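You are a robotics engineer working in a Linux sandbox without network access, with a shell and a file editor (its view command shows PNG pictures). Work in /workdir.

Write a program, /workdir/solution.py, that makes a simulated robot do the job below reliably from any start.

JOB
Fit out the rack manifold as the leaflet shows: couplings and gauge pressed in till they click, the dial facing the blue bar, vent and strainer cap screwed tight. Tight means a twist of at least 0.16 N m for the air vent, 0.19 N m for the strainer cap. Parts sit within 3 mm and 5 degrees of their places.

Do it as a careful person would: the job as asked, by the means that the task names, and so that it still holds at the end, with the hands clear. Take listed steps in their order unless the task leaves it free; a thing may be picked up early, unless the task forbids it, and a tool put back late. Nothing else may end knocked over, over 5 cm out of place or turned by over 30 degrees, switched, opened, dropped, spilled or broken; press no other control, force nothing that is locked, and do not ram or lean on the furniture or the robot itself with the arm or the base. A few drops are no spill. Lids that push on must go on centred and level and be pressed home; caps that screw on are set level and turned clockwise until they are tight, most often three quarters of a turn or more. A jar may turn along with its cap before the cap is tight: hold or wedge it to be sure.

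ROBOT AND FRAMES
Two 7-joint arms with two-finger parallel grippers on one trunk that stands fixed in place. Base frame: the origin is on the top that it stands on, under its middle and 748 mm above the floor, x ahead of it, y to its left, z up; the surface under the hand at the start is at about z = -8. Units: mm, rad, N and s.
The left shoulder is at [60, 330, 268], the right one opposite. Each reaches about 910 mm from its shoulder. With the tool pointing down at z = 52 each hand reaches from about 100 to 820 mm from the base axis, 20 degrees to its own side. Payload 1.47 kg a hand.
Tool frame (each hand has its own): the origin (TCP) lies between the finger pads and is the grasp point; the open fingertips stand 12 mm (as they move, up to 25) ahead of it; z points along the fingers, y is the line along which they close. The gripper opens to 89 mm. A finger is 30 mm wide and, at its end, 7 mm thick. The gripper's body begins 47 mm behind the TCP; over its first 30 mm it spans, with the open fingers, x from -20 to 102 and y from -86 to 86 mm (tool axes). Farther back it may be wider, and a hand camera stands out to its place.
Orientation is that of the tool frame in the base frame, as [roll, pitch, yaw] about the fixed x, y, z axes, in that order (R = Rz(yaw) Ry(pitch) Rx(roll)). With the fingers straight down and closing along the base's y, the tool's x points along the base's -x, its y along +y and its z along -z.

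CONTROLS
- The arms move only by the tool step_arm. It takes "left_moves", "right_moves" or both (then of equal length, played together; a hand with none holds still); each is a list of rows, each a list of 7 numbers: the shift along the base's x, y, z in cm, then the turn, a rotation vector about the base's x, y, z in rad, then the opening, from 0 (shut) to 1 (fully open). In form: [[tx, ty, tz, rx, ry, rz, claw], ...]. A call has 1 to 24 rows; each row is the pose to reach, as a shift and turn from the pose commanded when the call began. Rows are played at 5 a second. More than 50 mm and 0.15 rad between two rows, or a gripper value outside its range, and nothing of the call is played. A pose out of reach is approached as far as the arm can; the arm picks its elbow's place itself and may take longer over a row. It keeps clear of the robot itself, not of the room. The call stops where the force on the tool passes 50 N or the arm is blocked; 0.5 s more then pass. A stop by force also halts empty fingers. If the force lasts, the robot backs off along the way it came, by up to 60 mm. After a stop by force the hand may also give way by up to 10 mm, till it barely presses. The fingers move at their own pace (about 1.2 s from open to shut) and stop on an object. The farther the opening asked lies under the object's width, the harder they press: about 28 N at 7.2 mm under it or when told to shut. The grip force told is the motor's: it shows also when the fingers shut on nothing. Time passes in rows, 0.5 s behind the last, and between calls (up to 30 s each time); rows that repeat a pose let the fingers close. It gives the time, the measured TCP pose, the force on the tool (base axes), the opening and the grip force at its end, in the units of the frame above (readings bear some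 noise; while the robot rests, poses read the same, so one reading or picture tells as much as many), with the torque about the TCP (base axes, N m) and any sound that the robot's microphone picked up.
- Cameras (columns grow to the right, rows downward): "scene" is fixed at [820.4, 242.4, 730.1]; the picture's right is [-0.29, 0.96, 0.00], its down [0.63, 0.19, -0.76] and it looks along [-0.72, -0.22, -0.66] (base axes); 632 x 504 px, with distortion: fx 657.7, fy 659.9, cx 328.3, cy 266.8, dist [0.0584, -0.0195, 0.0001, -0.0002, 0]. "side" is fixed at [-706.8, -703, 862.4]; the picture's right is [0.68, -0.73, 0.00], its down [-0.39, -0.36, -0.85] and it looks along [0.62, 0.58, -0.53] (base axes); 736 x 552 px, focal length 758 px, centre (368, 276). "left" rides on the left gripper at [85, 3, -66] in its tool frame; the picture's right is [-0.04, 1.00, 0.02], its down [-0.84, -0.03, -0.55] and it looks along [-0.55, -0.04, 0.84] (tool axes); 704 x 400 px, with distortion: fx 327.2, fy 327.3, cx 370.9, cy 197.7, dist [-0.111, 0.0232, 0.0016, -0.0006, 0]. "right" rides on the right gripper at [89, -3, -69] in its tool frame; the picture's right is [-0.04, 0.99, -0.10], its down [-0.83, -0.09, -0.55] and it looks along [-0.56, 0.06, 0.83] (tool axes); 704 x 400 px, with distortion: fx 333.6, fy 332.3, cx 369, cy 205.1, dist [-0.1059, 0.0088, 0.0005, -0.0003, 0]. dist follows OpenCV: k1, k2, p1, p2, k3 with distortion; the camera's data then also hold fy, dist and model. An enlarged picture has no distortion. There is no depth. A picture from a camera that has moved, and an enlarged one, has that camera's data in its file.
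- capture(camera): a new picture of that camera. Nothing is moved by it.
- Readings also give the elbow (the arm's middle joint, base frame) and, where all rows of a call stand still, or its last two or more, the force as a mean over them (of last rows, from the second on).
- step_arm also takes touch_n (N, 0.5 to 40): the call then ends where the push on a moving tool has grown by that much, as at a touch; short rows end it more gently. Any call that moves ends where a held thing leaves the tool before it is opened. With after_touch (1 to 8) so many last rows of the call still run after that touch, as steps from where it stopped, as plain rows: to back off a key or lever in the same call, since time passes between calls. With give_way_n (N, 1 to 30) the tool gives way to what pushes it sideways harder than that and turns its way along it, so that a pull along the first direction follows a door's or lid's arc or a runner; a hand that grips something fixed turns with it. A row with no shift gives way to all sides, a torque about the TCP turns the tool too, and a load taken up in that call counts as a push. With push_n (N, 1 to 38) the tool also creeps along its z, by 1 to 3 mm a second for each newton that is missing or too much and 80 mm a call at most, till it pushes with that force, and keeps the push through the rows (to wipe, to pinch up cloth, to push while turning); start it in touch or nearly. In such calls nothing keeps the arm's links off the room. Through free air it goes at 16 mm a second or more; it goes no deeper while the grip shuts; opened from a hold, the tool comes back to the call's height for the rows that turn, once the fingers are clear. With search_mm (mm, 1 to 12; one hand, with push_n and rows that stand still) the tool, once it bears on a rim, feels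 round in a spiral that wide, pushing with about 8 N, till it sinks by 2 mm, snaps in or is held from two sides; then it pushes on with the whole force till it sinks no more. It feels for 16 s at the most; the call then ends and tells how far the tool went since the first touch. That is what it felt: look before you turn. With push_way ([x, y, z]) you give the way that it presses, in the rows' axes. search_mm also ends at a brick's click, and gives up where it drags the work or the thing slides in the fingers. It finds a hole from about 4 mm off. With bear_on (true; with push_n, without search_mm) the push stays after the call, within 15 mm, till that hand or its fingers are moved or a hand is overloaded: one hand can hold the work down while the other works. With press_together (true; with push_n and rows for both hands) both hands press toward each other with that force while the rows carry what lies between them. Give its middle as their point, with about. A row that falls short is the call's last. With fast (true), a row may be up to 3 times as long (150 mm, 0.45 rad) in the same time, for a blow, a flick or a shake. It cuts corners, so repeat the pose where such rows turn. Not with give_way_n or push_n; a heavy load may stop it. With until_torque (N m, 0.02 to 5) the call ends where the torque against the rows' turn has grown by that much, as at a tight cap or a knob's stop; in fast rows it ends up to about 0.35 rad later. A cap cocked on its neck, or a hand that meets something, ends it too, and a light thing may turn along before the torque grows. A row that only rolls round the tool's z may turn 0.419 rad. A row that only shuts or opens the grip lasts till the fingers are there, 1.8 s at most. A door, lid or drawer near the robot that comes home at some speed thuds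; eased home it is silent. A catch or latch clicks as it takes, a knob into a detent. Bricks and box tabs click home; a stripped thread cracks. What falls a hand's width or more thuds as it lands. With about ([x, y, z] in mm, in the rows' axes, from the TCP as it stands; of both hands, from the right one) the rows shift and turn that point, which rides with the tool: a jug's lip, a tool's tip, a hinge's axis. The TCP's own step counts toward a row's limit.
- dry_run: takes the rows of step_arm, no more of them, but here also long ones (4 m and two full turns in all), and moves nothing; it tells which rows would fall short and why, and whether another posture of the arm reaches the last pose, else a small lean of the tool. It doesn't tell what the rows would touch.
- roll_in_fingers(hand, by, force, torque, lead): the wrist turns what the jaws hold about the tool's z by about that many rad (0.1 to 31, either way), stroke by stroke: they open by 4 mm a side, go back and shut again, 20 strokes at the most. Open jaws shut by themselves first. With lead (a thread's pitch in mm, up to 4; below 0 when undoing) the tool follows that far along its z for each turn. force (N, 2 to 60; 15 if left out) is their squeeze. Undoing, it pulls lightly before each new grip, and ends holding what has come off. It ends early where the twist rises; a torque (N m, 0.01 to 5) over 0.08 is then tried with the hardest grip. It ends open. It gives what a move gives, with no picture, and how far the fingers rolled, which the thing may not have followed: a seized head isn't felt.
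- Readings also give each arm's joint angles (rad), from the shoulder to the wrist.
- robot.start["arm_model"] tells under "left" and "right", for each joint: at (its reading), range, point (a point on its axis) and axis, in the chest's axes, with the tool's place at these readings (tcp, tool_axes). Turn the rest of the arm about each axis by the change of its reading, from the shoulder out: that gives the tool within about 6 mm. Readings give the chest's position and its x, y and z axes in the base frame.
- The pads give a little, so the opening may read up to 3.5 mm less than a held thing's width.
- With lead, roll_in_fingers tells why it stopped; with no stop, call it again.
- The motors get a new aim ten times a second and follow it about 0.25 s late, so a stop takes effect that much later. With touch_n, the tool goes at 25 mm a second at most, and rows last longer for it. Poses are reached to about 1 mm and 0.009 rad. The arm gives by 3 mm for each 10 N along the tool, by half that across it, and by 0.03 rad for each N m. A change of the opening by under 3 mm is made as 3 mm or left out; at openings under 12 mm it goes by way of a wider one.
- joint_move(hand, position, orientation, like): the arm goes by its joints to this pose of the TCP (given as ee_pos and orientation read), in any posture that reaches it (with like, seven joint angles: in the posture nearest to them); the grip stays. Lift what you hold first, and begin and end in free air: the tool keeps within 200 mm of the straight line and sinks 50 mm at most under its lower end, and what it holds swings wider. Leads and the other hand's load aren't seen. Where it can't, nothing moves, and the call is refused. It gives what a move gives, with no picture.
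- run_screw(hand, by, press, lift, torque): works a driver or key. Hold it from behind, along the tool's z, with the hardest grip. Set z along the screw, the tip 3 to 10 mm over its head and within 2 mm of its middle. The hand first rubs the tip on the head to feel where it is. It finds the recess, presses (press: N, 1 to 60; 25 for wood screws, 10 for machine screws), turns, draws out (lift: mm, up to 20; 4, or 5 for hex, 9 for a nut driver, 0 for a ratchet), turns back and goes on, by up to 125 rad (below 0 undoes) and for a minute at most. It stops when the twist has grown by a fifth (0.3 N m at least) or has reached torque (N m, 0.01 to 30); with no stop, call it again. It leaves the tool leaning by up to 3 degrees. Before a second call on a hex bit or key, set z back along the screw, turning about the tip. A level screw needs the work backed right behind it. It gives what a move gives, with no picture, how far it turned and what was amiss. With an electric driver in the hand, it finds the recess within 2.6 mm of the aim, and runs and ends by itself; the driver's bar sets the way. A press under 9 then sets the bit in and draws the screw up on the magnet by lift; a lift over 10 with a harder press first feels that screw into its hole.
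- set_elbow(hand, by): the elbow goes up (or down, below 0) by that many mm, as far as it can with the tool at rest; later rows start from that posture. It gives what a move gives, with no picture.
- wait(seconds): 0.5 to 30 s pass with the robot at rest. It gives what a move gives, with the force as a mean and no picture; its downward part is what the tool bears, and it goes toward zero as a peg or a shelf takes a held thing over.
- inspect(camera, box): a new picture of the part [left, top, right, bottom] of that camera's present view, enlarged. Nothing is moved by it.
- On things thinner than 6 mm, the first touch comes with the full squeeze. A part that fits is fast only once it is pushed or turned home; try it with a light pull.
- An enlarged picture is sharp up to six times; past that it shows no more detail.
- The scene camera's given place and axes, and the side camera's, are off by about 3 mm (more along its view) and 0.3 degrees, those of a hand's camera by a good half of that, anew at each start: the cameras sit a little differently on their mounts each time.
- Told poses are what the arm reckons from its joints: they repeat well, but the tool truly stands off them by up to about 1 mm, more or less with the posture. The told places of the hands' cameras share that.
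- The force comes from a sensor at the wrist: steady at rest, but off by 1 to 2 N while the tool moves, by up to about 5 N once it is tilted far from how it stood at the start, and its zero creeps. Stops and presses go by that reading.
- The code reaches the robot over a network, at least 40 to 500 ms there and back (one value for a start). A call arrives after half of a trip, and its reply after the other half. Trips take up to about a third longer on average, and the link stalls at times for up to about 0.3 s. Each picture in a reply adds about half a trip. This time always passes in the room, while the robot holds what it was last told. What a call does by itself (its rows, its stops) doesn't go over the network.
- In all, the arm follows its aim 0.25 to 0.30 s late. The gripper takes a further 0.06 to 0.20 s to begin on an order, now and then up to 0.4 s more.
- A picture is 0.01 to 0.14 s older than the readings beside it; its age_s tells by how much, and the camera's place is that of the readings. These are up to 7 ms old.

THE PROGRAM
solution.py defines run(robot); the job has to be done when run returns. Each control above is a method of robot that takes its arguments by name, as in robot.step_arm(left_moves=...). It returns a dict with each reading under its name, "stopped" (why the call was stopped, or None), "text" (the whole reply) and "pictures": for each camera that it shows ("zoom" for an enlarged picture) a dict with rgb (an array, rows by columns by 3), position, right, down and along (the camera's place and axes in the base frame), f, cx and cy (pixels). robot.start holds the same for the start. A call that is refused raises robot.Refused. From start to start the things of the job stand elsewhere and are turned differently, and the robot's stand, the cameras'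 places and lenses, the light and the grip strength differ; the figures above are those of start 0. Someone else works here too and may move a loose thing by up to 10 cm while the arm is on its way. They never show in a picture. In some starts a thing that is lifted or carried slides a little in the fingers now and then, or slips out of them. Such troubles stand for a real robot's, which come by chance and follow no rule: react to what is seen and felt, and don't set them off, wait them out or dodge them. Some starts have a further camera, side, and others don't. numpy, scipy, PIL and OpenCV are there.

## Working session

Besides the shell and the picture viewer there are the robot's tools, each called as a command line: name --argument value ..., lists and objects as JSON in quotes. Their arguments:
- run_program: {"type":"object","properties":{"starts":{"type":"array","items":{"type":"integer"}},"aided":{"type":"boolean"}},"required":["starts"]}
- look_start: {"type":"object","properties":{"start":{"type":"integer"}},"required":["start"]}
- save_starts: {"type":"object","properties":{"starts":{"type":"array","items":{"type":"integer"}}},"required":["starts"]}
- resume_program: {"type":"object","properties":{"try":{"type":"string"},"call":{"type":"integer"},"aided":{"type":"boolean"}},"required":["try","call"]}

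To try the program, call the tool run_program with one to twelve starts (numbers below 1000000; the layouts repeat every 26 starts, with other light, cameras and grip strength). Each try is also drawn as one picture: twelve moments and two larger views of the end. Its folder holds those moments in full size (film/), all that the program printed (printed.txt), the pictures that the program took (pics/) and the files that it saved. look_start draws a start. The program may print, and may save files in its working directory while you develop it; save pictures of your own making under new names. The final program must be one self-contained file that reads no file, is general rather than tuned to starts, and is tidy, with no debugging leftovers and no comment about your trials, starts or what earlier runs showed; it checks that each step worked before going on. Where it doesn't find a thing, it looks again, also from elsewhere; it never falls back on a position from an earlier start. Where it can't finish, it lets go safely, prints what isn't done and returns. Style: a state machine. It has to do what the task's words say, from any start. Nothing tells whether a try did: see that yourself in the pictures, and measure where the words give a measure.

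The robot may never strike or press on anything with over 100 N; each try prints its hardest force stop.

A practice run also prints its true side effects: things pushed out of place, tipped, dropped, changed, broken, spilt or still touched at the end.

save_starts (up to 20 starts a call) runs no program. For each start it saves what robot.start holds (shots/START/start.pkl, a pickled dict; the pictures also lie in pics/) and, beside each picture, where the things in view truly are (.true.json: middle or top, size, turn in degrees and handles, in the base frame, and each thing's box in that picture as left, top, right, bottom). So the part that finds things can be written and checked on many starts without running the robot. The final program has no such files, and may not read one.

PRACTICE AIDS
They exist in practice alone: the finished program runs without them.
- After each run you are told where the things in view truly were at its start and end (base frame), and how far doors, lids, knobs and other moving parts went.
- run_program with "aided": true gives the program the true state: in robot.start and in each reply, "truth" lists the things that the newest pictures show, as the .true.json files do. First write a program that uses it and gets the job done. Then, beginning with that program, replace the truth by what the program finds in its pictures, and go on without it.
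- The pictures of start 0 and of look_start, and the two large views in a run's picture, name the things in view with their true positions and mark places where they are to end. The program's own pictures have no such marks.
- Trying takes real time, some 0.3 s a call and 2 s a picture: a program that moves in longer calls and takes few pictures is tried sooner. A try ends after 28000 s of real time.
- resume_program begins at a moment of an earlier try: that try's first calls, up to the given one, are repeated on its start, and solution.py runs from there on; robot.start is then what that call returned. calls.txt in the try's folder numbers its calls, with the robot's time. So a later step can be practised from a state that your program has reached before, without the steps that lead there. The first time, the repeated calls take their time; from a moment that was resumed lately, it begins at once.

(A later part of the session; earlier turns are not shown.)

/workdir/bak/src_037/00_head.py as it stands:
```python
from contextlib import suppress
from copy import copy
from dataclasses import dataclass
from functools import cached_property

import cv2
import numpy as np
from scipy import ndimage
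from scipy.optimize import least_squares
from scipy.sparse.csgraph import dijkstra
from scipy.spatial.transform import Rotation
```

```bash
cd /workdir && cat src/75_grips.py
```

```text
# ----------------------------------------------------------------------------
# Choice of grips, hands and resting places
# ----------------------------------------------------------------------------
BENCH_GAP = 1.5  # between the fingers and the bench, in a grip on a lying part
LEAST_SPARE = 8.0  # by which the jaws are opened wider than a part
LIFT = 70.0
NO_WAY_ON = 30.0  # the cost of a resting place from which no hand can take a part to its port


@dataclass
class Grip:
    hold: np.ndarray  # the tool's pose in the part's frame
    width: float
    cost: float
    rest: str  # how the part can be put down from this grip
    way_out: np.ndarray = None  # in the part's frame; straight up if there is none
    release: np.ndarray = None  # the tool's pose in the frame of the part at that rest, where it differs from the hold

    def lowest(self, axis, spare=0.0):
        """How far the fingertips come down along an axis of the part's frame."""
        corners = [(x, side * ((self.width + spare) / 2 + 7), tip_reach(self.width))
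                   for x in (-PAD_HALF_WIDTH, PAD_HALF_WIDTH) for side in (-1, 1)]
        return (carry(self.hold, corners) @ axis).min()

    @property
    def leaves_foot_free(self):
        return self.hold[2, 2] < 0.1 and self.lowest(UP) > 6


def pinches(part):
    """Where a lying part can be pinched: the point, the closing line, the width, and a cost."""
    kind, found = part.kind, []
    for rank, (along, width) in enumerate(kind.side_grips):
        rolls = (0,) if kind.head else (0, -0.22, 0.22)
        found += [(along * UP, turn(roll * UP) @ EY, width, 0.25 * rank + 3 * abs(roll)) for roll in rolls]
    if kind.head:
        ways = [(kind.head[0], turn(angle * EX) @ EY, 2 * kind.head[1]) for angle in (-0.5, -0.25, 0.25, 0.5)]
        found += [(along * UP, line, width, 0.3 + abs(line[2])) for along, line, width in ways]
    else:
        found += [(kind.length / 2 * UP + aside * EY, UP, kind.length, 1 + abs(aside) / 10) for aside in (0, -5, 5, -9, 9)]
    return [(point * part.scale, line, width * part.scale, cost) for point, line, width, cost in found]


def side_grips(part):
    """Grips on a lying part, as deep as the bench allows, with the pinch in the middle of the pads' low end."""
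    grips = []
    for point, line, width, cost in pinches(part):
        down, across = unit(line * line[0] - EX), unit(np.cross(EX, line))
        for lean in np.radians([0, 20, -20, 35, -35, 45, -45, 55, -55, 64, -64]):
            way = np.cos(lean) * down + np.sin(lean) * across
            for side in (-1, 1):
                grip = Grip(pose_of(axes_from(way, np.cross(side * line, way)), point), width,
                            cost + 0.2 * abs(lean) + 2 * max(abs(lean) - 1, 0), "lying")
                depth = (part.kind.girth * part.scale - BENCH_GAP + grip.lowest(EX, 12)) / -down[0]
                corner = tip_reach(width) * way + depth * down
                edge = np.cos(lean) * across - np.sin(lean) * down
                cuts = [corner + end * PAD_HALF_WIDTH * edge for end in (-1, 1)]
                cuts = [cut - (way if cut @ down > 0 else edge) * (cut @ down) / ((way if cut @ down > 0 else edge) @ down)
                        for cut in cuts]
                grip.hold[:3, 3] += depth * down - np.mean(cuts, 0)
                if norm(cuts[1] - cuts[0]) > 2 * abs(point[1]) + 7:
                    grips.append(grip)
    return grips


def top_grip(part, angle, lean=0.0, shallow=False):
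    """A grip on a standing part from above; the more it leans, the nearer to the pads' low corner."""
    low, width = np.multiply(part.kind.top_grip, part.scale)
    low = max(low, part.scale * part.kind.length - 7) if shallow else low
    axes = turn(angle * UP) @ turn(lean * EY) @ axes_from(-UP, EX)
    aside = np.clip(50 * lean, -10, 10)
    height = low + (PAD_HALF_WIDTH - abs(aside)) * abs(np.sin(lean)) * (not shallow)
    hold = pose_of(axes, height * UP - axes @ [aside, 0, tip_reach(width)])
    return Grip(hold, width, 2.5 * abs(lean) + 2 * shallow, "standing")


def top_angles(part):
    return around(2) + np.pi / 2 if part.kind.head else around(16)


def top_grips(part):
    return [top_grip(part, angle, lean, shallow) for angle in top_angles(part)
            for lean in (0, -0.2, 0.2, -0.5, 0.5, -0.8, 0.8)
            for shallow in (False, True)[:2 if part.kind in (RED, BLUE) else 1]]


def righting_grips(part):
    """Grips from above on a part that is askew, from which it can be put down in a plain rest."""
    up, grips = part.pose[2, :3], []
    square = [grip for grip in side_grips(part) if abs(grip.hold[0, 1]) < 0.01]
    rolled = [replace(grip, hold=pose_of(turn(roll * UP), 0) @ grip.hold, release=grip.hold)
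              for grip in square for roll in around(2 if part.kind.head else 16)]
    upright = top_grips(part)
    if part.kind is CAP:
        # The cap is so squat that it settles by itself from a tilt, which spares the hand some of its lean.
        upright = [replace(top_grip(part, angle, lean), release=shifted(top_grip(part, angle, 0.6 * lean).hold, 6 * abs(lean) * UP))
                   for angle in top_angles(part) for lean in np.linspace(-0.9, 0.9, 7)]
    for grip in upright + rolled:
        line, way = grip.hold[:3, 1], grip.hold[:3, 2]
        if abs(line @ up) < 0.65 and way @ up < -0.3:
            cost = grip.cost / 2 + 4 * abs(line @ up) + 2 * (1 + way @ up) + 4 * (grip.rest != part.kind.rests[0])
            grips.append(replace(grip, cost=cost, way_out=unit(up - line * (line @ up))))
    return grips


def unturned(part, grip):
    """The grip, for a part that is askew and is set on the bench with the same tilt, to settle by itself."""
    balls, tool = part.balls(), part.pose @ grip.hold
    lowest = min(min(balls[:, 2] - balls[:, 3]) - 2, replace(grip, hold=tool).lowest(UP, 17) - BENCH_GAP)
    rest = resting(part.kind, part.scale, "lying", np.r_[part.centre[:2], lowest], heading(part.pose[:3, 2]),
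                   part.kind.length / 2)
    return replace(grip, rest="lying", release=inverse(rest.pose) @ tool, cost=grip.cost + 10)


def grips_on(part):
    """The grips on a part as it rests, the cheapest first."""
    grips = {"lying": side_grips, "standing": top_grips, "askew": righting_grips}[part.rest](part)
    return sorted(grips, key=lambda grip: grip.cost)


def varied_grips(part, pinch, numbers):
    """Holds around a pinch, their ways out and their costs: one for each row of eight numbers from -1 to 1."""
    (point, line, width), up = pinch, part.pose[2, :3]
    roll, skew, lean, slant, side, *place = numbers.T[..., None]
    down = unit(line * (line @ up) - up)
    rolls = 0 if part.kind.head else 0.5 if abs(up[2]) < 0.9 else np.pi
    frames = turn(rolls * roll * UP) @ turn(0.4 * skew * down) @ axes_from(down, np.cross(line, down))
    holds = np.tile(np.eye(4), (len(numbers), 1, 1))
    holds[:, :3, :3] = frames @ turn(1.3 * lean * EY) @ turn(np.pi * (side > 0) * UP)
    on_pad = np.hstack(place) * [12, 2.5, 5.5] + [0, 0, tip_reach(width) - 9]
    holds[:, :3, 3] = point - (holds[:, :3, :3] @ on_pad[..., None])[..., 0]
    costs = 2 + 2 * np.abs(frames[:, :, 1] @ up) + 0.5 * (lean ** 2 + skew ** 2 + place[0] ** 2 + place[2])[:, 0]
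    return holds, -(frames @ turn(np.abs(slant) * lean * EY))[:, :, 2], costs


@dataclass
class Approach:
    """A pose of a hand, and the posture from which it comes straight down onto it."""
    hand: str
    pose: np.ndarray
    posture: np.ndarray
    lift: np.ndarray  # the shift from the pose to where the hand is in that posture
    opening: float
    cost: float
    index: int  # of the pose among those that were offered
    grip: Grip = None

    @property
    def above(self):
        return shifted(self.pose, self.lift)

    @property
    def way_up(self):
        """The hand's shift for each mm that it rises."""
        return self.lift / self.lift[2]


@dataclass
class Plan:
    part: Part
    pick: Approach
    port: str  # None where the part is first to be put down elsewhere
    cost: float


def cheapest(options):
    return min(filter(None, options), key=lambda option: option.cost, default=None)


class Tactics:
    def __init__(self, rig, room, failed=(), leeway=0.0):
        self.rig, self.room, self.failed, self.leeway = rig, room, list(failed), leeway

    def planner(self, hand, opening, without=None, loaded=False):
        return Planner(self.rig, hand, self.room.solids(without), opening, hazard=self.room.hazard if loaded else None,
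                       other_parked=True, leeway=self.leeway)

    def approaches(self, hand, poses, opening, without, costs=0.0, lifts=LIFT * UP, enough=np.inf, loaded_at=None):
        """The best approach to each of the poses that the hand can reach, the cheapest first.

        For a hand that comes with a load, `loaded_at` is the posture that it comes from.
        """
        poses = np.reshape(poses, (-1, 4, 4))
        planner = self.planner(hand, opening, without, loaded_at is not None)
        gaps = Planner(self.rig, hand, self.room.things(without), opening).tool_gap(poses, 12.0)
        gaps = np.minimum(gaps, planner.column_gap(poses))
        lifts = np.broadcast_to(lifts, (len(poses), 3))
        costs = costs + 2 * ramp(gaps, 4, 0) + ramp(gaps, 12, 0)
        for failed in self.failed:
            alike = (norm((poses - failed.pose)[:, :3, 3]) < 12) & (norm(turn_between(poses, failed.pose)) < 0.3)
            costs = costs + 2.0 * alike * (failed.hand == hand)
        untried = [k for k in np.argsort(costs) if gaps[k] > 0]
        found = {}
        while untried and len(found) < enough:
            batch, untried = np.array(untried[:32]), untried[32:]
            index, postures, cost = planner.reach(poses[batch], lifts[batch], loaded_at)
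            index, cost = batch[index], cost + costs[batch[index]]
            for row in np.argsort(cost):
                k = index[row]
                found.setdefault(k, Approach(hand, poses[k], postures[row], lifts[k], opening, cost[row], k))
        return sorted(found.values(), key=lambda approach: approach.cost)

    def picks(self, part, grips, hands=HANDS):
        """Some good approaches that take a part by one of the grips, the cheapest first."""
        found = {}
        for hand in hands:
            for width in {grip.width for grip in grips}:
                alike = [grip for grip in grips if grip.width == width]
                poses = [part.pose @ grip.hold for grip in alike]
                lifts = [LIFT * (UP if grip.way_out is None else part.pose[:3, :3] @ grip.way_out) for grip in alike]
                for spare, cost in ((17, 0.0), (LEAST_SPARE, 1.2)):
                    costs = [grip.cost + cost for grip in alike]
                    for approach in self.approaches(hand, poses, width + spare, part, costs, lifts, enough=6):
                        approach.grip = alike[approach.index]
                        key = hand, width, approach.index
                        found[key] = cheapest([found.get(key), approach])
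        return sorted(found.values(), key=lambda pick: pick.cost)

    def odd_grips(self, part):
        """Grips on a part that is hemmed in, found by trial. They are good enough to take it to a freer place."""
        kind, grips, chance = part.kind, [], np.random.default_rng(len(self.failed))
        places = [(along, EY, width) for along, width in kind.side_grips]
        places += [(kind.head[0], EX, kind.head[2]) if kind.head else (kind.length / 2, UP, kind.length)]
        for along, line, width in places:
            if abs(line @ part.pose[2, :3]) > 0.65:
                continue
            pinch = along * part.scale * UP, line, width * part.scale
            planner = self.planner(HANDS[0], pinch[2] + LEAST_SPARE)
            numbers = chance.uniform(-1, 1, (500, 8))
            for spread in (0.3, 0.2, 0.1, 0.05, 0):
                holds, ways, costs = varied_grips(part, pinch, numbers)
                poses = np.repeat(holds[:, None], 4, 1)
                poses[:, :, :3, 3] += ways[:, None] * [[0], [12], [30], [55]]
                poses = part.pose @ poses.reshape(-1, 4, 4)
                gaps = np.minimum(planner.tool_gap(poses, 2.5), planner.column_gap(poses)).reshape(-1, 4).min(1)
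                best = np.argsort(costs / 4 - gaps)[:25]
                numbers = np.clip(numbers[best].repeat(8, 0) + chance.normal(0, spread, (200, 8)), -1, 1)
            grips += [Grip(holds[k], pinch[2], costs[k] + 2.5 - gaps[k], part.rest, ways[k])
                      for k in best if gaps[k] > 0]
            DBG.log("ODD", along, gaps[best[[0, -1]]])  #DBG
        return [unturned(part, grip) for grip in grips if grip.way_out @ part.pose[2, :3] > 0.25] if part.is_askew else grips

    def depth(self, part, grip):
        """How deep a part is led into its port before the hand lets go."""
        return min(part.kind.entry * part.scale, grip.lowest(UP) - 2)

    def insertions(self, hand, part, grip, port, loaded_at=None):
        """The approaches that set a held part into its port."""
        seat = self.room.manifold.mouth(port) - self.depth(part, grip) * UP
        angles = self.room.manifold.numbers[3] + around(16)
        poses = [pose_of(turn(angle * UP), seat) @ grip.hold for angle in angles]
        return self.approaches(hand, poses, grip.width + 10, part, 0.6 * ramp(grip.hold[2, 2], -0.6, 0), loaded_at=loaded_at)

    def direct(self, part, port):
        """The best plan in which one hand takes the part and sets it into its port; or None."""
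        best = None
        grips = [] if part.is_askew else [grip for grip in grips_on(part) if grip.leaves_foot_free]
        for hand in HANDS:
            for pick in self.picks(part, grips, [hand])[:8]:
                if not best or pick.cost + 2 < best.cost:
                    insertion = cheapest(self.insertions(hand, part, pick.grip, port, pick.posture))
                    best = cheapest([best, insertion and Plan(part, pick, port, pick.cost + insertion.cost)])
        return best

    def from_above(self, part, grips, opening):
        found = []
        for hand in HANDS:
            found += self.approaches(hand, [part.pose @ grip.hold for grip in grips], opening, part,
                                     [grip.cost for grip in grips], 50 * UP)
        for approach in found:
            approach.grip = grips[approach.index]
        return sorted(found, key=lambda approach: approach.cost)

    def grasps_in_port(self, part, spare):
        """The approaches of either hand that take a part which stands in its port."""
        grips = [top_grip(part, angle) for angle in top_angles(part)]
        return self.from_above(part, grips, grips[0].width + spare)

    def presses(self, part):
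        """The approaches of either hand that set the shut fingertips on a part which stands in its port."""
        place = (part.kind.length * part.scale + tip_reach(0)) * UP
        holds = [pose_of(axes_from(-UP, level(angle)), place) for angle in top_angles(part)]
        return self.from_above(part, [Grip(hold, 0, 0, "standing") for hold in holds], 0)

    def free_roll(self, approach, part):
        """How far the hand can turn about the vertical from the pose of an approach: clockwise, and the other way."""
        planner = self.planner(approach.hand, approach.opening, part)
        joints = planner.arm.solve(approach.pose[None], approach.posture[None])[0]
        angles = np.arange(0, 6.2, 0.05)
        ranges = []
        for way in (1, -1):
            postures = joints + way * planner.arm.sense * angles[:, None] * np.eye(7)[6]
            clear = (planner.gap(postures) > 0) & (np.abs(postures[:, 6]) < planner.arm.high[6] - 0.25)
            ranges.append(angles[max(np.argmin(clear) - 1, 0)])
        return ranges

    def turns_in_port(self, part, angle):
        """Approaches, each with the turn (clockwise) that takes a part in its port nearest to `angle`; the best first."""
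        options = []
        for approach in self.grasps_in_port(part, 18):
            ahead, back = self.free_roll(approach, part)
            for wanted in (angle, angle - 2 * np.pi * np.sign(angle)):
                possible = np.clip(wanted, -back, ahead)
                options.append((approach.cost + 0.3 * abs(wanted) + 6 * abs(wanted - possible) ** 0.5, approach, possible))
        return [option[1:] for option in sorted(options, key=lambda option: option[0])]

    def free_places(self, part, count=8):
        """Roomy places on the bench within easy reach, well apart from each other."""
        room = self.room
        places = room.cells[::5, ::5][room.bare[::5, ::5]]
        spans = np.array([norm((places - arm.shoulder)[:, :2]) for arm in self.rig.arms.values()])
        space = clearance(room.things(part) + room.plates, (places + 5 * UP)[:, None], 0.0, 110.0)
        merit = np.where(space > 50, space - 0.15 * np.abs(spans - 450).sum(0), -np.inf)
        found = []
        while len(found) < count and np.isfinite(merit.max()):
            found.append(places[merit.argmax()])
            merit[norm(places - found[-1]) < 90] = -np.inf
        return found

    def rests(self, part, rest):
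        """The part as it could be put down at free places, and what it would cost to take it on to its port."""
        port = next(port for port, kind in STEPS.items() if kind is part.kind and port not in self.room.in_ports)
        rests = [resting(part.kind, part.scale, rest, place, angle, part.kind.length / 2)
                 for place in self.free_places(part) for angle in around(8)]
        onward = np.full(len(rests), NO_WAY_ON)
        grips = [top_grip(part, np.pi / 2, lean) for lean in (0, -0.5, 0.5)]
        if rest == "lying" and part.kind is CAP:
            grips = [top_grip(part, 0, 0.8), top_grip(part, np.pi, -0.8)]
        elif rest == "lying":
            grips = [grip for grip in side_grips(part) if grip.hold[2, 2] < -0.5 and grip.hold[0, 0] > 0][:2]
        for hand in HANDS:
            for grip in grips:
                insertions = self.insertions(hand, part, grip, port) if grip.cost + 3 < onward.min() else []
                poses = [rested.pose @ grip.hold for rested in rests] if insertions else []
                for approach in self.approaches(hand, poses, grip.width + 40, part, grip.cost) if poses else []:
                    span = min(norm(way.posture - approach.posture) * 0.3 + way.cost for way in insertions)
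                    way_on = approach.cost + span + norm((approach.pose - insertions[0].pose)[:3, 3]) / 400
                    onward[approach.index] = min(onward[approach.index], way_on)
        return rests, onward

    def put_downs(self, hand, part, grip, loaded_at, rests, onward):
        poses = [rest.pose @ (grip.hold if grip.release is None else grip.release) for rest in rests]
        return self.approaches(hand, poses, grip.width + 17, part, onward, enough=8, loaded_at=loaded_at)

    def relay(self, part):
        """The best plan in which the part is put down where it is easier to take; or None."""
        picks = self.picks(part, grips_on(part))
        if not picks or picks[0].cost > 6:
            picks += self.picks(part, self.odd_grips(part))
        picks = sorted(picks, key=lambda pick: pick.cost)[:8]
        rests = {rest: self.rests(part, rest) for rest in {pick.grip.rest for pick in picks}}
        best = None
        for pick in picks:
            if not best or best.cost > NO_WAY_ON:
                down = cheapest(self.put_downs(pick.hand, part, pick.grip, pick.posture, *rests[pick.grip.rest]))
                best = cheapest([best, down and Plan(part, pick, None, pick.cost + down.cost)])
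        return best

    def plan_for(self, port):
        """The plan that brings a part to a port, or to a better place, or takes another one out of its way; or None."""
        parts = [part for part in self.room.loose if part.kind is STEPS[port]]
        best = cheapest(self.direct(part, port) for part in parts)
        if not best or best.cost > 9:
            best = cheapest([best, *map(self.relay, parts)])
        for leeway in (5, 10):
            best = best or cheapest(map(Tactics(self.rig, self.room, self.failed, leeway).relay, parts))
        spans = {near: min(norm(near.centre - part.centre) for part in parts) for near in self.room.loose}
        for near in sorted(spans, key=spans.get):
            if not best and 0 < spans[near] < 130:
                best = self.relay(near)
        return best

    def will_be_hemmed_in(self, part):
        """Whether a loose part will be much harder to take once the ports before its own are filled."""
        last = max(index for index, kind in enumerate(STEPS.values()) if kind is part.kind)
        costs = []
        for filled in (list(STEPS)[:last], []):
            room = copy(self.room)
            room.loose, room.in_ports = [part], {port: room.seated(port) for port in filled}
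            costs.append(min((pick.cost for pick in Tactics(self.rig, room).picks(part, grips_on(part))), default=np.inf))
            if costs[0] < 4:
                return False
        DBG.log("HEMMED", part.kind.name, part.centre, np.array(costs))  #DBG
        return costs[0] > costs[1] + 1.5
```

```bash
cd /workdir && cat src/00_head.py src/05_dbg.py src/40_rig.py src/60_manifold.py
```

```text
from contextlib import suppress
from copy import copy
from dataclasses import dataclass, replace
from functools import cached_property

import cv2
import numpy as np
from scipy import ndimage
from scipy.optimize import least_squares
from scipy.sparse.csgraph import dijkstra
from scipy.spatial.transform import Rotation

import pickle as _pickle, time as _time
np.set_printoptions(suppress=True, linewidth=200, precision=2)
class DBG:
    views = []; notes = []; t0 = _time.time(); rig = None; n = 0; f = None; truth = {}; off = False
    @classmethod
    def log(c, *a):
        if c.off: return print(*a) if c.off in ('print','all') else None
        if c.f is None: c.f = open('log.txt', 'w')
        print('[%d %.0fs cpu%.0f real%.0f]' % (c.n, c.rig.readings['time'] if c.rig else 0, _time.process_time(), _time.time() - c.t0), *[round(float(x), 2) if isinstance(x, (float, np.floating)) else x for x in a], file=c.f, flush=True)
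    @classmethod
    def call(c, rig, control, args, r):
        c.rig = rig; c.n += 1
        if 'truth' in r: c.truth = r['truth']
        if control in ('capture', 'inspect'): return
        h = args.get('hand') or ('left' if 'left_moves' in args else 'right')
        ex = {k: v for k, v in r.items() if not k.startswith(('stopped', 'text', 'time', 'truth', 'pictures', 'chest', 'arm_model', 'left_', 'right_')) and 'joints allow' not in k and 'stops so' not in k}
        op = {k: v for k, v in args.items() if k not in ('hand', 'left_moves', 'right_moves', 'position', 'orientation', 'like')}
        if control == 'dry_run': return c.log('  . dry', ex)
        c.log('  .', control[:5], h[0], op or '', r[h + '_ee_pos'], 'F', r[h + '_force'], 'T', r[h + '_ft_torque'], 'w', r[h + '_width'], r[h + '_gripper_force'], 'q', np.round(r[h + '_joint angles'], 2), (r['stopped'] or '')[:130], ex or '')
    @classmethod
    def view(c, v):
        v.n = c.n; c.views.append(dict(png=cv2.imencode(".png", v.rgb)[1], focal=v.focal, middle=v.middle, distortion=v.distortion, n=c.n, camera=v.camera, pose=v.pose.copy(), told=v.told, balls=v.robot_balls.astype(np.float32), truth=c.truth))
    @classmethod
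    def note(c, tag, **k): c.notes.append(dict(tag=tag, n=c.n, **k))
    @classmethod
    def dump(c): _pickle.dump(dict(views=c.views, notes=c.notes), open('dbg.pkl', 'wb'))


    NAME = {'red coupling': 'red port coupling', 'blue coupling': 'blue port coupling', 'air vent': 'air vent', 'strainer': 'mesh strainer', 'strainer cap': 'strainer cap', 'gauge': 'push-in gauge'}
    @classmethod
    def true_miss(c, part, tag='TRUE', axes=None):
        ts = [t for t in (c.truth or []) if t['name'] == c.NAME[part.kind.name]]
        if not ts: return c.log(tag, part.kind.name, part.centre)
        t = min(ts, key=lambda t: np.linalg.norm(t['centre'] - part.centre)); d = t['centre'] - part.centre
        c.log(tag, part.kind.name, 'true-model', d.round(1), '' if axes is None else (d @ axes).round(1), 'tilt', t['tilt'], 'yaw', t['yaw'], 'model yaw %.0f' % np.degrees(np.arctan2(part.pose[1, 0], part.pose[0, 0])), 'foot/top', (np.array(t['foot_top_z']) - [part.at(0)[2], part.at(part.kind.length)[2]]).round(1))
    @classmethod
    def held(c, H, tag):
        p = H.held_part(); T = H.rig.pose(H.load.hand)
        c.note('held', what=tag, pose=p.pose.copy(), tool=T, kind=p.kind.name, ports={k: q.pose.copy() for k, q in H.room.in_ports.items()})
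        c.true_miss(p, 'HELD ' + tag, T[:3, :3])
    @classmethod
    def peek(c, rig, hand, part):
        if c.truth: rig.look(hand); c.true_miss(part)
    @classmethod
    def checkpoint(c, job):
        K = list(dict.fromkeys(STEPS.values())); r = job.room
        c.note('check', time=job.rig.readings['time'], numbers=r.manifold.numbers, bare=np.packbits(r.bare), leaflet=[b.__dict__ for b in r.leaflet], loose=[(K.index(p.kind), p.pose) for p in r.loose], ports={k: p.pose for k, p in r.in_ports.items()}, done=set(job.done), corr=dict(job.rig.corrections), tones=dict(job.rig.bench_tones), aim=dict(job.rig.aim), jaws=dict(job.rig.jaws))
    resume = None; skip = ()
    @classmethod
    def main(c, job):
        if c.resume:
            d = c.resume; K = list(dict.fromkeys(STEPS.values())); r = job.room; r.set_manifold(Manifold(*d['numbers'])); r.bare = np.unpackbits(d['bare'])[:r.bare.size].reshape(r.bare.shape) > 0
            for b in d['leaflet']: B = Box.__new__(Box); B.__dict__.update(b); r.leaflet.append(B)
            r.loose = [Part(K[k], r.manifold.scale, p) for k, p in d['loose']]; r.in_ports = {k: Part(STEPS[k], r.manifold.scale, p) for k, p in d['ports'].items()}; r.map_unknown()
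            job.done = d['done']; job.rig.corrections.update(d['corr']); job.rig.bench_tones.update(d['tones']); job.rig.aim = d['aim']; job.rig.jaws = d['jaws']; job.survey = job.choose
        job.done |= set(c.skip)
        try: job.run()
        finally: c.dump()
# ----------------------------------------------------------------------------
# The robot's controls
# ----------------------------------------------------------------------------
TOUCH = 3.0  # N


class Setback(Exception):
    """A step did not work as it should."""


class Refusal(Setback):
    """The robot did not take a call."""


def rows_through(start, goals, step=30.0, swing=0.12):
    """Poses, at most `step` mm and `swing` rad apart, that lead straight from goal to goal."""
    poses = []
    for goal in goals:
        shift, spin = (goal - start)[:3, 3], turn_between(start, goal)
        count = max(1, int(np.ceil(max(norm(shift) / step, norm(spin) / swing))))
        poses += [shifted(turned(start, spin * k / count), shift * k / count) for k in range(1, count + 1)]
        start = goal
    return poses


class Rig:
    """Sends the calls and keeps the latest readings and the commanded poses."""

    def __init__(self, robot):
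        self.robot = robot
        self.readings = dict(robot.start)
        chest_axes = Rotation.from_matrix(np.array(self.readings["chest axes"]).T).as_matrix()
        chest = pose_of(chest_axes, self.readings["chest position"])
        self.arms = {hand: Arm(self.readings["arm_model"][hand], chest) for hand in HANDS}
        self.aim = {hand: self.pose(hand) for hand in HANDS}
        self.jaws = {hand: self.opening(hand) for hand in HANDS}
        self.lenses = dict(self.readings["pictures"])
        for camera in HANDS + ("scene",):
            if camera not in self.lenses:
                self.lenses[camera] = robot.capture(camera=camera)["pictures"][camera]
        self.corrections = {camera: np.eye(4) for camera in self.lenses}
        self.bench_tones = {camera: USUAL_BENCH_TONES for camera in self.lenses}
        self.mounts = {hand: inverse(self.pose(hand)) @ View(self.lenses[hand], hand, np.eye(4)).told
                       for hand in HANDS}
        self.clicked = False

    def pose(self, hand):
        axes = Rotation.from_euler("xyz", self.readings[hand + "_orientation"]).as_matrix()
        return pose_of(axes, self.readings[hand + "_ee_pos"])

    def height(self, hand):
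        return self.readings[hand + "_ee_pos"][2]

    def joints(self, hand):
        return np.array(self.readings[hand + "_joint angles"])

    def opening(self, hand):
        return self.readings[hand + "_width"]

    def force(self, hand):
        return np.array(self.readings[hand + "_force"])

    def torque(self, hand):
        return np.array(self.readings[hand + "_ft_torque"])

    def balls(self, hand):
        """Balls (x, y, z, radius) that cover an arm and its hand as they stand."""
        arm = self.arms[hand]
        centres, radii = arm.link_balls(*arm.chain(self.joints(hand)[None])[:2])
        tool = np.vstack([palm_balls(self.mounts[hand]), finger_balls(self.opening(hand))])
        return np.vstack([np.c_[centres[0], radii], np.c_[carry(self.pose(hand), tool[:, :3]), tool[:, 3]]])

    def call(self, control, **arguments):
        try:
            reply = getattr(self.robot, control)(**arguments)
        except self.robot.Refused as refusal:
            raise Refusal(f"{control} was refused: {refusal}") from None
        self.readings.update(reply)
        self.clicked |= any(word in str(reply.get("heard")) for word in ("snap", "click"))
        DBG.call(self, control, arguments, reply)  #DBG
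        return reply

    def follow(self, hand, poses, **options):
        """Moves through the poses, one a row. Tells whether the move was stopped on its way."""
        claw = float(np.clip(self.jaws[hand] / FULL_OPENING, 0, 1))
        for first in range(0, len(poses), 24):
            start, part = self.aim[hand], poses[first:first + 24]
            rows = [[*((pose - start)[:3, 3] / 10).tolist(), *turn_between(start, pose).tolist(), claw]
                    for pose in part]
            reply = self.call("step_arm", **{hand + "_moves": rows}, **options)
            short = any("out of reach" in key for key in reply)
            self.aim[hand] = self.pose(hand) if reply["stopped"] or short else part[-1]
            if reply["stopped"]:
                return True
            if short and norm((self.pose(hand) - part[-1])[:3, 3]) > 2:
                raise Setback(f"the {hand} arm fell short of its pose")
        return False

    def glide(self, hand, goal, step=30.0, swing=0.12, rest=0, **options):
        """Moves straight to a pose. Tells whether the move was stopped on its way."""
        return self.follow(hand, rows_through(self.aim[hand], [goal], step, swing) + [goal] * rest, **options)

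    def move(self, hand, goal, step=30.0, rest=0):
        """Moves straight to a pose through free air."""
        if self.glide(hand, goal, step, rest=rest):
            raise Setback(f"the {hand} arm was stopped on its way")

    def rise(self, hand, by, step=30.0):
        self.move(hand, shifted(self.aim[hand], by * UP), step)

    def lower(self, hand, goal, offset, step):
        """Feels its way to an offset from a pose, making up for what the arm misses its aim by. True at a touch."""
        pose = self.pose(hand)
        aim = shifted(turned(self.aim[hand], turn_between(pose, goal)), (goal - pose)[:3, 3] + offset)
        return self.glide(hand, aim, step, rest=1, touch_n=TOUCH)

    def set_jaws(self, hand, opening):
        self.jaws[hand] = float(np.clip(opening, 0, FULL_OPENING))
        self.follow(hand, [self.aim[hand]] * 3)

    def swing(self, hand, joints, goal):
        """Moves by the joints to a pose, in the posture nearest to the given one."""
        reply = self.call("joint_move", hand=hand, position=goal[:3, 3].tolist(), orientation=roll_pitch_yaw(goal),
                          like=joints.tolist())
        self.aim[hand] = self.pose(hand) if reply["stopped"] else goal
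        if reply["stopped"]:
            raise Setback(f"the {hand} arm was stopped: {reply['stopped']}")

    def bear(self, hand, push, zero, contact):
        """Shifts the aim so that the tool bears straight down on `contact` with `push` N and no side force."""
        missing = push * UP - (self.force(hand) - zero)
        lever = (contact - self.pose(hand)[:3, 3]) / 1000
        change = -self.arms[hand].compliance(self.joints(hand)) @ np.r_[missing, np.cross(lever, missing)]
        return self.glide(hand, shifted(turned(self.aim[hand], change[3:]), change[:3]), step=2.5, rest=2)

    def search(self, hand, reach, push):
        """Feels round for a hole under what the hand holds. Gives what the robot tells of it."""
        row = [0.0] * 6 + [self.jaws[hand] / FULL_OPENING]
        reply = self.call("step_arm", **{hand + "_moves": [row] * 4}, search_mm=reach, push_n=push, push_way=[0, 0, -1])
        self.aim[hand] = self.pose(hand)
        return reply["stopped"] or ""

    def view_of(self, picture, camera):
        view = View(picture, camera, self.corrections[camera])
        view.robot_balls = np.vstack([self.balls(hand) for hand in HANDS])
        view.bench_tones = self.bench_tones[camera]
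        return view

    def look(self, camera):
        view = self.view_of(self.call("capture", camera=camera)["pictures"][camera], camera)
        DBG.view(view)  #DBG
        return view

    def blind_view(self, camera):
        """The camera's present geometry, without a new picture."""
        view = self.view_of(self.lenses[camera], camera)
        if camera in HANDS:
            view.pose = self.pose(camera) @ self.mounts[camera] @ self.corrections[camera]
        return view

    def zoom(self, camera, points, border):
        """An enlarged picture that shows the points and `border` mm around them."""
        whole, points = self.blind_view(camera), np.atleast_2d(points)
        pixels = whole.project(points)
        spare = (border * whole.focal[0] / np.maximum(whole.depth(points), 20))[:, None]
        low = np.clip((pixels - spare).min(0), 0, whole.size - 16)
        high = np.clip((pixels + spare).max(0) + 1, low + 16, whole.size)
        box = [int(value) for value in (*low, *high)]
        view = self.view_of(self.call("inspect", camera=camera, box=box)["pictures"]["zoom"], camera)
        DBG.view(view)  #DBG
        return view


# ----------------------------------------------------------------------------
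# The manifold
# ----------------------------------------------------------------------------
# Its frame lies on the bench: x runs along the bars toward the gauge's end, y toward the red bar.
# Each port: the middle and the radius of its mouth, at scale 1.
PORTS = {
    "red 1": (-100, 30, 60.5, 6.7), "red 2": (-50, 30, 60.5, 6.7), "red 3": (0, 30, 60.5, 6.7),
    "blue 1": (-100, -30, 60.5, 6.7), "blue 2": (-50, -30, 60.5, 6.7), "blue 3": (0, -30, 60.5, 6.7),
    "vent": (136, -30, 60.5, 6.1), "gauge": (104.3, 30, 60.5, 6.7), "well": (68, -30, 81.2, 13.0),
}


class Manifold:
    def __init__(self, x, y, z, yaw, scale):
        self.numbers = np.array([x, y, z, yaw, scale], float)
        self.pose, self.scale = pose_of(turn(yaw * UP), [x, y, z]), scale

    def at(self, points):
        return carry(self.pose, np.asarray(points, float) * self.scale)

    def mouth(self, port):
        return self.at(PORTS["well" if port in ("strainer", "cap") else port][:3])

    def coloured_solids(self):
        """The bars with their end caps, straps, feet and bosses, and the two holders that belong to it."""
        boxes = []
        for colour, v in (("red", 30), ("blue", -30)):
            boxes += [((-127, v - 18, 38), (163, v + 18, 44), "grey"), ((-127, v - 18, 0), (163, v + 18, 38), colour),
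                      ((-140, v - 19, 0), (-127, v + 19, 45), colour), ((163, v - 19, 0), (176, v + 19, 45), colour)]
        for u in (-76, 34):
            boxes += [((u - 5, -50, 0), (u + 5, 50, 46), "grey"), ((u - 11, -71, 0), (u + 11, 71, 9), "dark")]
        solids = [(Box(self.pose, *np.multiply(corners, self.scale)), colour) for *corners, colour in boxes]
        for name, (u, v, top, _) in PORTS.items():
            radius = self.scale * (17 if name == "well" else 12.5)
            solids.append((Drum(self.at([u, v, 30]), self.at([u, v, top]), radius), "grey"))
        for middle, half in (((-280, -19.5, 0), (73, 46, 16)), ((304, 30, 0), (60, 23, 16))):
            half = np.multiply(half, self.scale)
            solids.append((Box(self.pose, middle - half, middle + half), "dark"))
        return solids


def dark_spots(view, height):
    """Places on a level plane where the picture shows a small dark hole in a bright rim."""
    pitch = 1.25
    corners = view.on_level(view.size * [[0, 0], [1, 0], [0, 1], [1, 1]], height)[:, :2]
    low, high = (np.clip(bound, [-100, -850], [1050, 850]) for bound in (corners.min(0), corners.max(0)))
    if (high - low).min() < 100:
        return np.empty((0, 2))
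    places = lattice(low, high, pitch, height)
    grey = np.log(view.flat(view.grey, places, 255) + 25)
    rim = cv2.morphologyEx(grey, cv2.MORPH_CLOSE, disc(7))
    _, _, stats, centres = cv2.connectedComponentsWithStats(((rim - grey > 0.7) & (rim > 4.7)).astype(np.uint8))
    width, length, area = stats[:, 2:].T * [[pitch], [pitch], [pitch ** 2]]
    good = (np.minimum(width, length) > 7) & (np.maximum(width, length) < 19) & (area > 0.58 * width * length)
    return low + centres[good, ::-1] * pitch


def find_manifold(view, bench):
    """The manifold whose pattern of ports and end caps fits the picture best, and how well it does."""
    height = bench + PORTS["vent"][2]
    spots = dark_spots(view, height) @ [1, 1j]
    model = np.array([complex(u, v) for name, (u, v, _, _) in PORTS.items() if name != "well"])
    a, b = np.nonzero(~np.eye(len(spots), dtype=bool))
    warm, cool, _ = view.tones()
    red, blue = ramp(warm - np.maximum(cool, 0), 0.4, 0.7), ramp(cool, 0.2, 0.4) * ramp(cool - warm, 0.3, 0.6)
    best, best_score = None, 0.0
    for first, second in ((0, 5), (2, 3), (1, 7), (4, 6)):
        factor = (spots[b] - spots[a]) / (model[second] - model[first])
        fits = np.abs(np.abs(factor) - 1.03) < 0.14
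        for origin, stretch in zip((spots[a] - factor * model[first])[fits], factor[fits]):
            misses = np.abs((origin + stretch * model)[:, None] - spots).min(1)
            if (misses < 5).sum() < 5:
                continue
            guess = Manifold(origin.real, origin.imag, height - PORTS["vent"][2] * abs(stretch),
                             np.angle(stretch), abs(stretch))
            score = ramp(misses, 7, 3).sum()
            for shown, v in ((red, 30), (blue, -30)):
                for u in (-134, 171):
                    cap = guess.at([(u + du, v + dv, 45) for du in (-3, 0, 3) for dv in (-8, 8)])
                    score += sample(shown, view.project(cap)).max()
            if score > best_score:
                best, best_score = guess, score
    return best, best_score


def fit_circle(points):
    """Centre, radius and spread of a circle through level points; strays count little."""
    weights = np.ones(len(points))
    for _ in range(5):
        terms = np.c_[2 * points, np.ones(len(points))] * weights[:, None]
        *centre, rest = np.linalg.lstsq(terms, (points ** 2).sum(1) * weights, rcond=None)[0]
        radius = np.sqrt(max(rest + np.dot(centre, centre), 0))
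        misses = np.abs(norm(points - centre) - radius)
        weights = 1 / (1 + (misses / (0.1 + 2 * np.median(misses))) ** 2)
    return np.array(centre), radius, np.percentile(misses, 80)


def see_mouth(view, manifold, port):
    """Where the picture shows the middle of an empty port's mouth, on the mouth's level; or None."""
    centre, radius = manifold.mouth(port), PORTS[port][3] * manifold.scale
    ways = np.array([level(angle) for angle in around(36)])
    steps = np.linspace(0, radius + 7, 60)
    if not view.shows(centre + ways * (radius + 2), 2).all() or unit(view.eye - centre)[2] < 0.6:
        return None
    for _ in range(3):
        rays = sample(view.grey, view.project(centre + ways[:, None] * steps[:, None]))
        dark, bright = np.percentile(rays[:, steps < radius], 25), np.median(rays.max(1))
        edge = dark + 0.3 * (bright - dark)
        first = (rays > edge).argmax(1)
        rows = np.flatnonzero(first)
        if bright < 1.8 * dark + 20 or len(rows) < 27:
            return None
        before, after = rays[rows, first[rows] - 1], rays[rows, first[rows]]
        reach = steps[1] * (first[rows] - (after - edge) / (after - before))
        shift, found, spread = fit_circle(ways[rows, :2] * reach[:, None])
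        centre = centre + [*shift, 0]
    grain = view.depth(centre) / view.focal[0]
    good = abs(found - radius) < 0.8 + 0.8 * grain and spread < 0.2 + 0.25 * grain
    DBG.note("mouth", port=port, r=found / manifold.scale, spread=spread, grain=grain, good=good)  #DBG
    return centre if good and norm(centre - manifold.mouth(port)) < 7 else None


def correction_of(numbers):
    return pose_of(turn(numbers[3:]), numbers[:3])


def adjust(manifold, views, glimpses):
    """Fits the manifold and the true seat of each camera to the mouths that the pictures show.

    `glimpses` holds, for some views, the manifold as that view alone suggests it.
    Corrects the views; gives the manifold and the correction of each camera.
    """
    cameras = sorted({view.camera for view in views})
    doubt = np.array([[1.2, 1.2, 1.8, 0.003, 0.003, 0.003]]) * [[1 if camera in HANDS else 2] for camera in cameras]
    corrections = {}
    for _ in range(2):
        sights = []
        for view in views:
            seen = {port: see_mouth(view, glimpses.get(view, manifold), port) for port in PORTS}
            seen = {port: place for port, place in seen.items() if place is not None}
            if len(seen) >= 3:
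                sights.append((view, np.array([PORTS[port][:3] for port in seen]),
                               unit(carry(inverse(view.pose), list(seen.values())))))

        def misfit(numbers):
            guess, seats = Manifold(*numbers[:5]), numbers[5:].reshape(-1, 6)
            rows = [seats.ravel(), (numbers[:5] - manifold.numbers) / [20, 20, 20, 0.1, 0.1]]
            for view, mouths, rays in sights:
                k = cameras.index(view.camera)
                local = carry(inverse(view.told @ correction_of(seats[k] * doubt[k])), guess.at(mouths))
                miss = local - rays * norm(local)[:, None]
                noise = 0.12 + 0.25 * local[:, 2].mean() / view.focal[0]
                rows += [(miss - miss.mean(0)).ravel() / noise, miss.mean(0) / (0.15 + 0.001 * norm(local).mean())]
                view.miss = miss @ view.told[:3, :3].T; view.mouths = mouths  #DBG
            return np.concatenate(rows)

        start = np.r_[manifold.numbers, np.zeros(doubt.size)]
        numbers = least_squares(misfit, start, loss="soft_l1", f_scale=1.5, x_scale="jac", max_nfev=15).x
        manifold, glimpses = Manifold(*numbers[:5]), {}
        corrections = dict(zip(cameras, map(correction_of, numbers[5:].reshape(-1, 6) * doubt)))
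        for view in views:
            view.pose = view.told @ corrections[view.camera]
    return manifold, corrections
```

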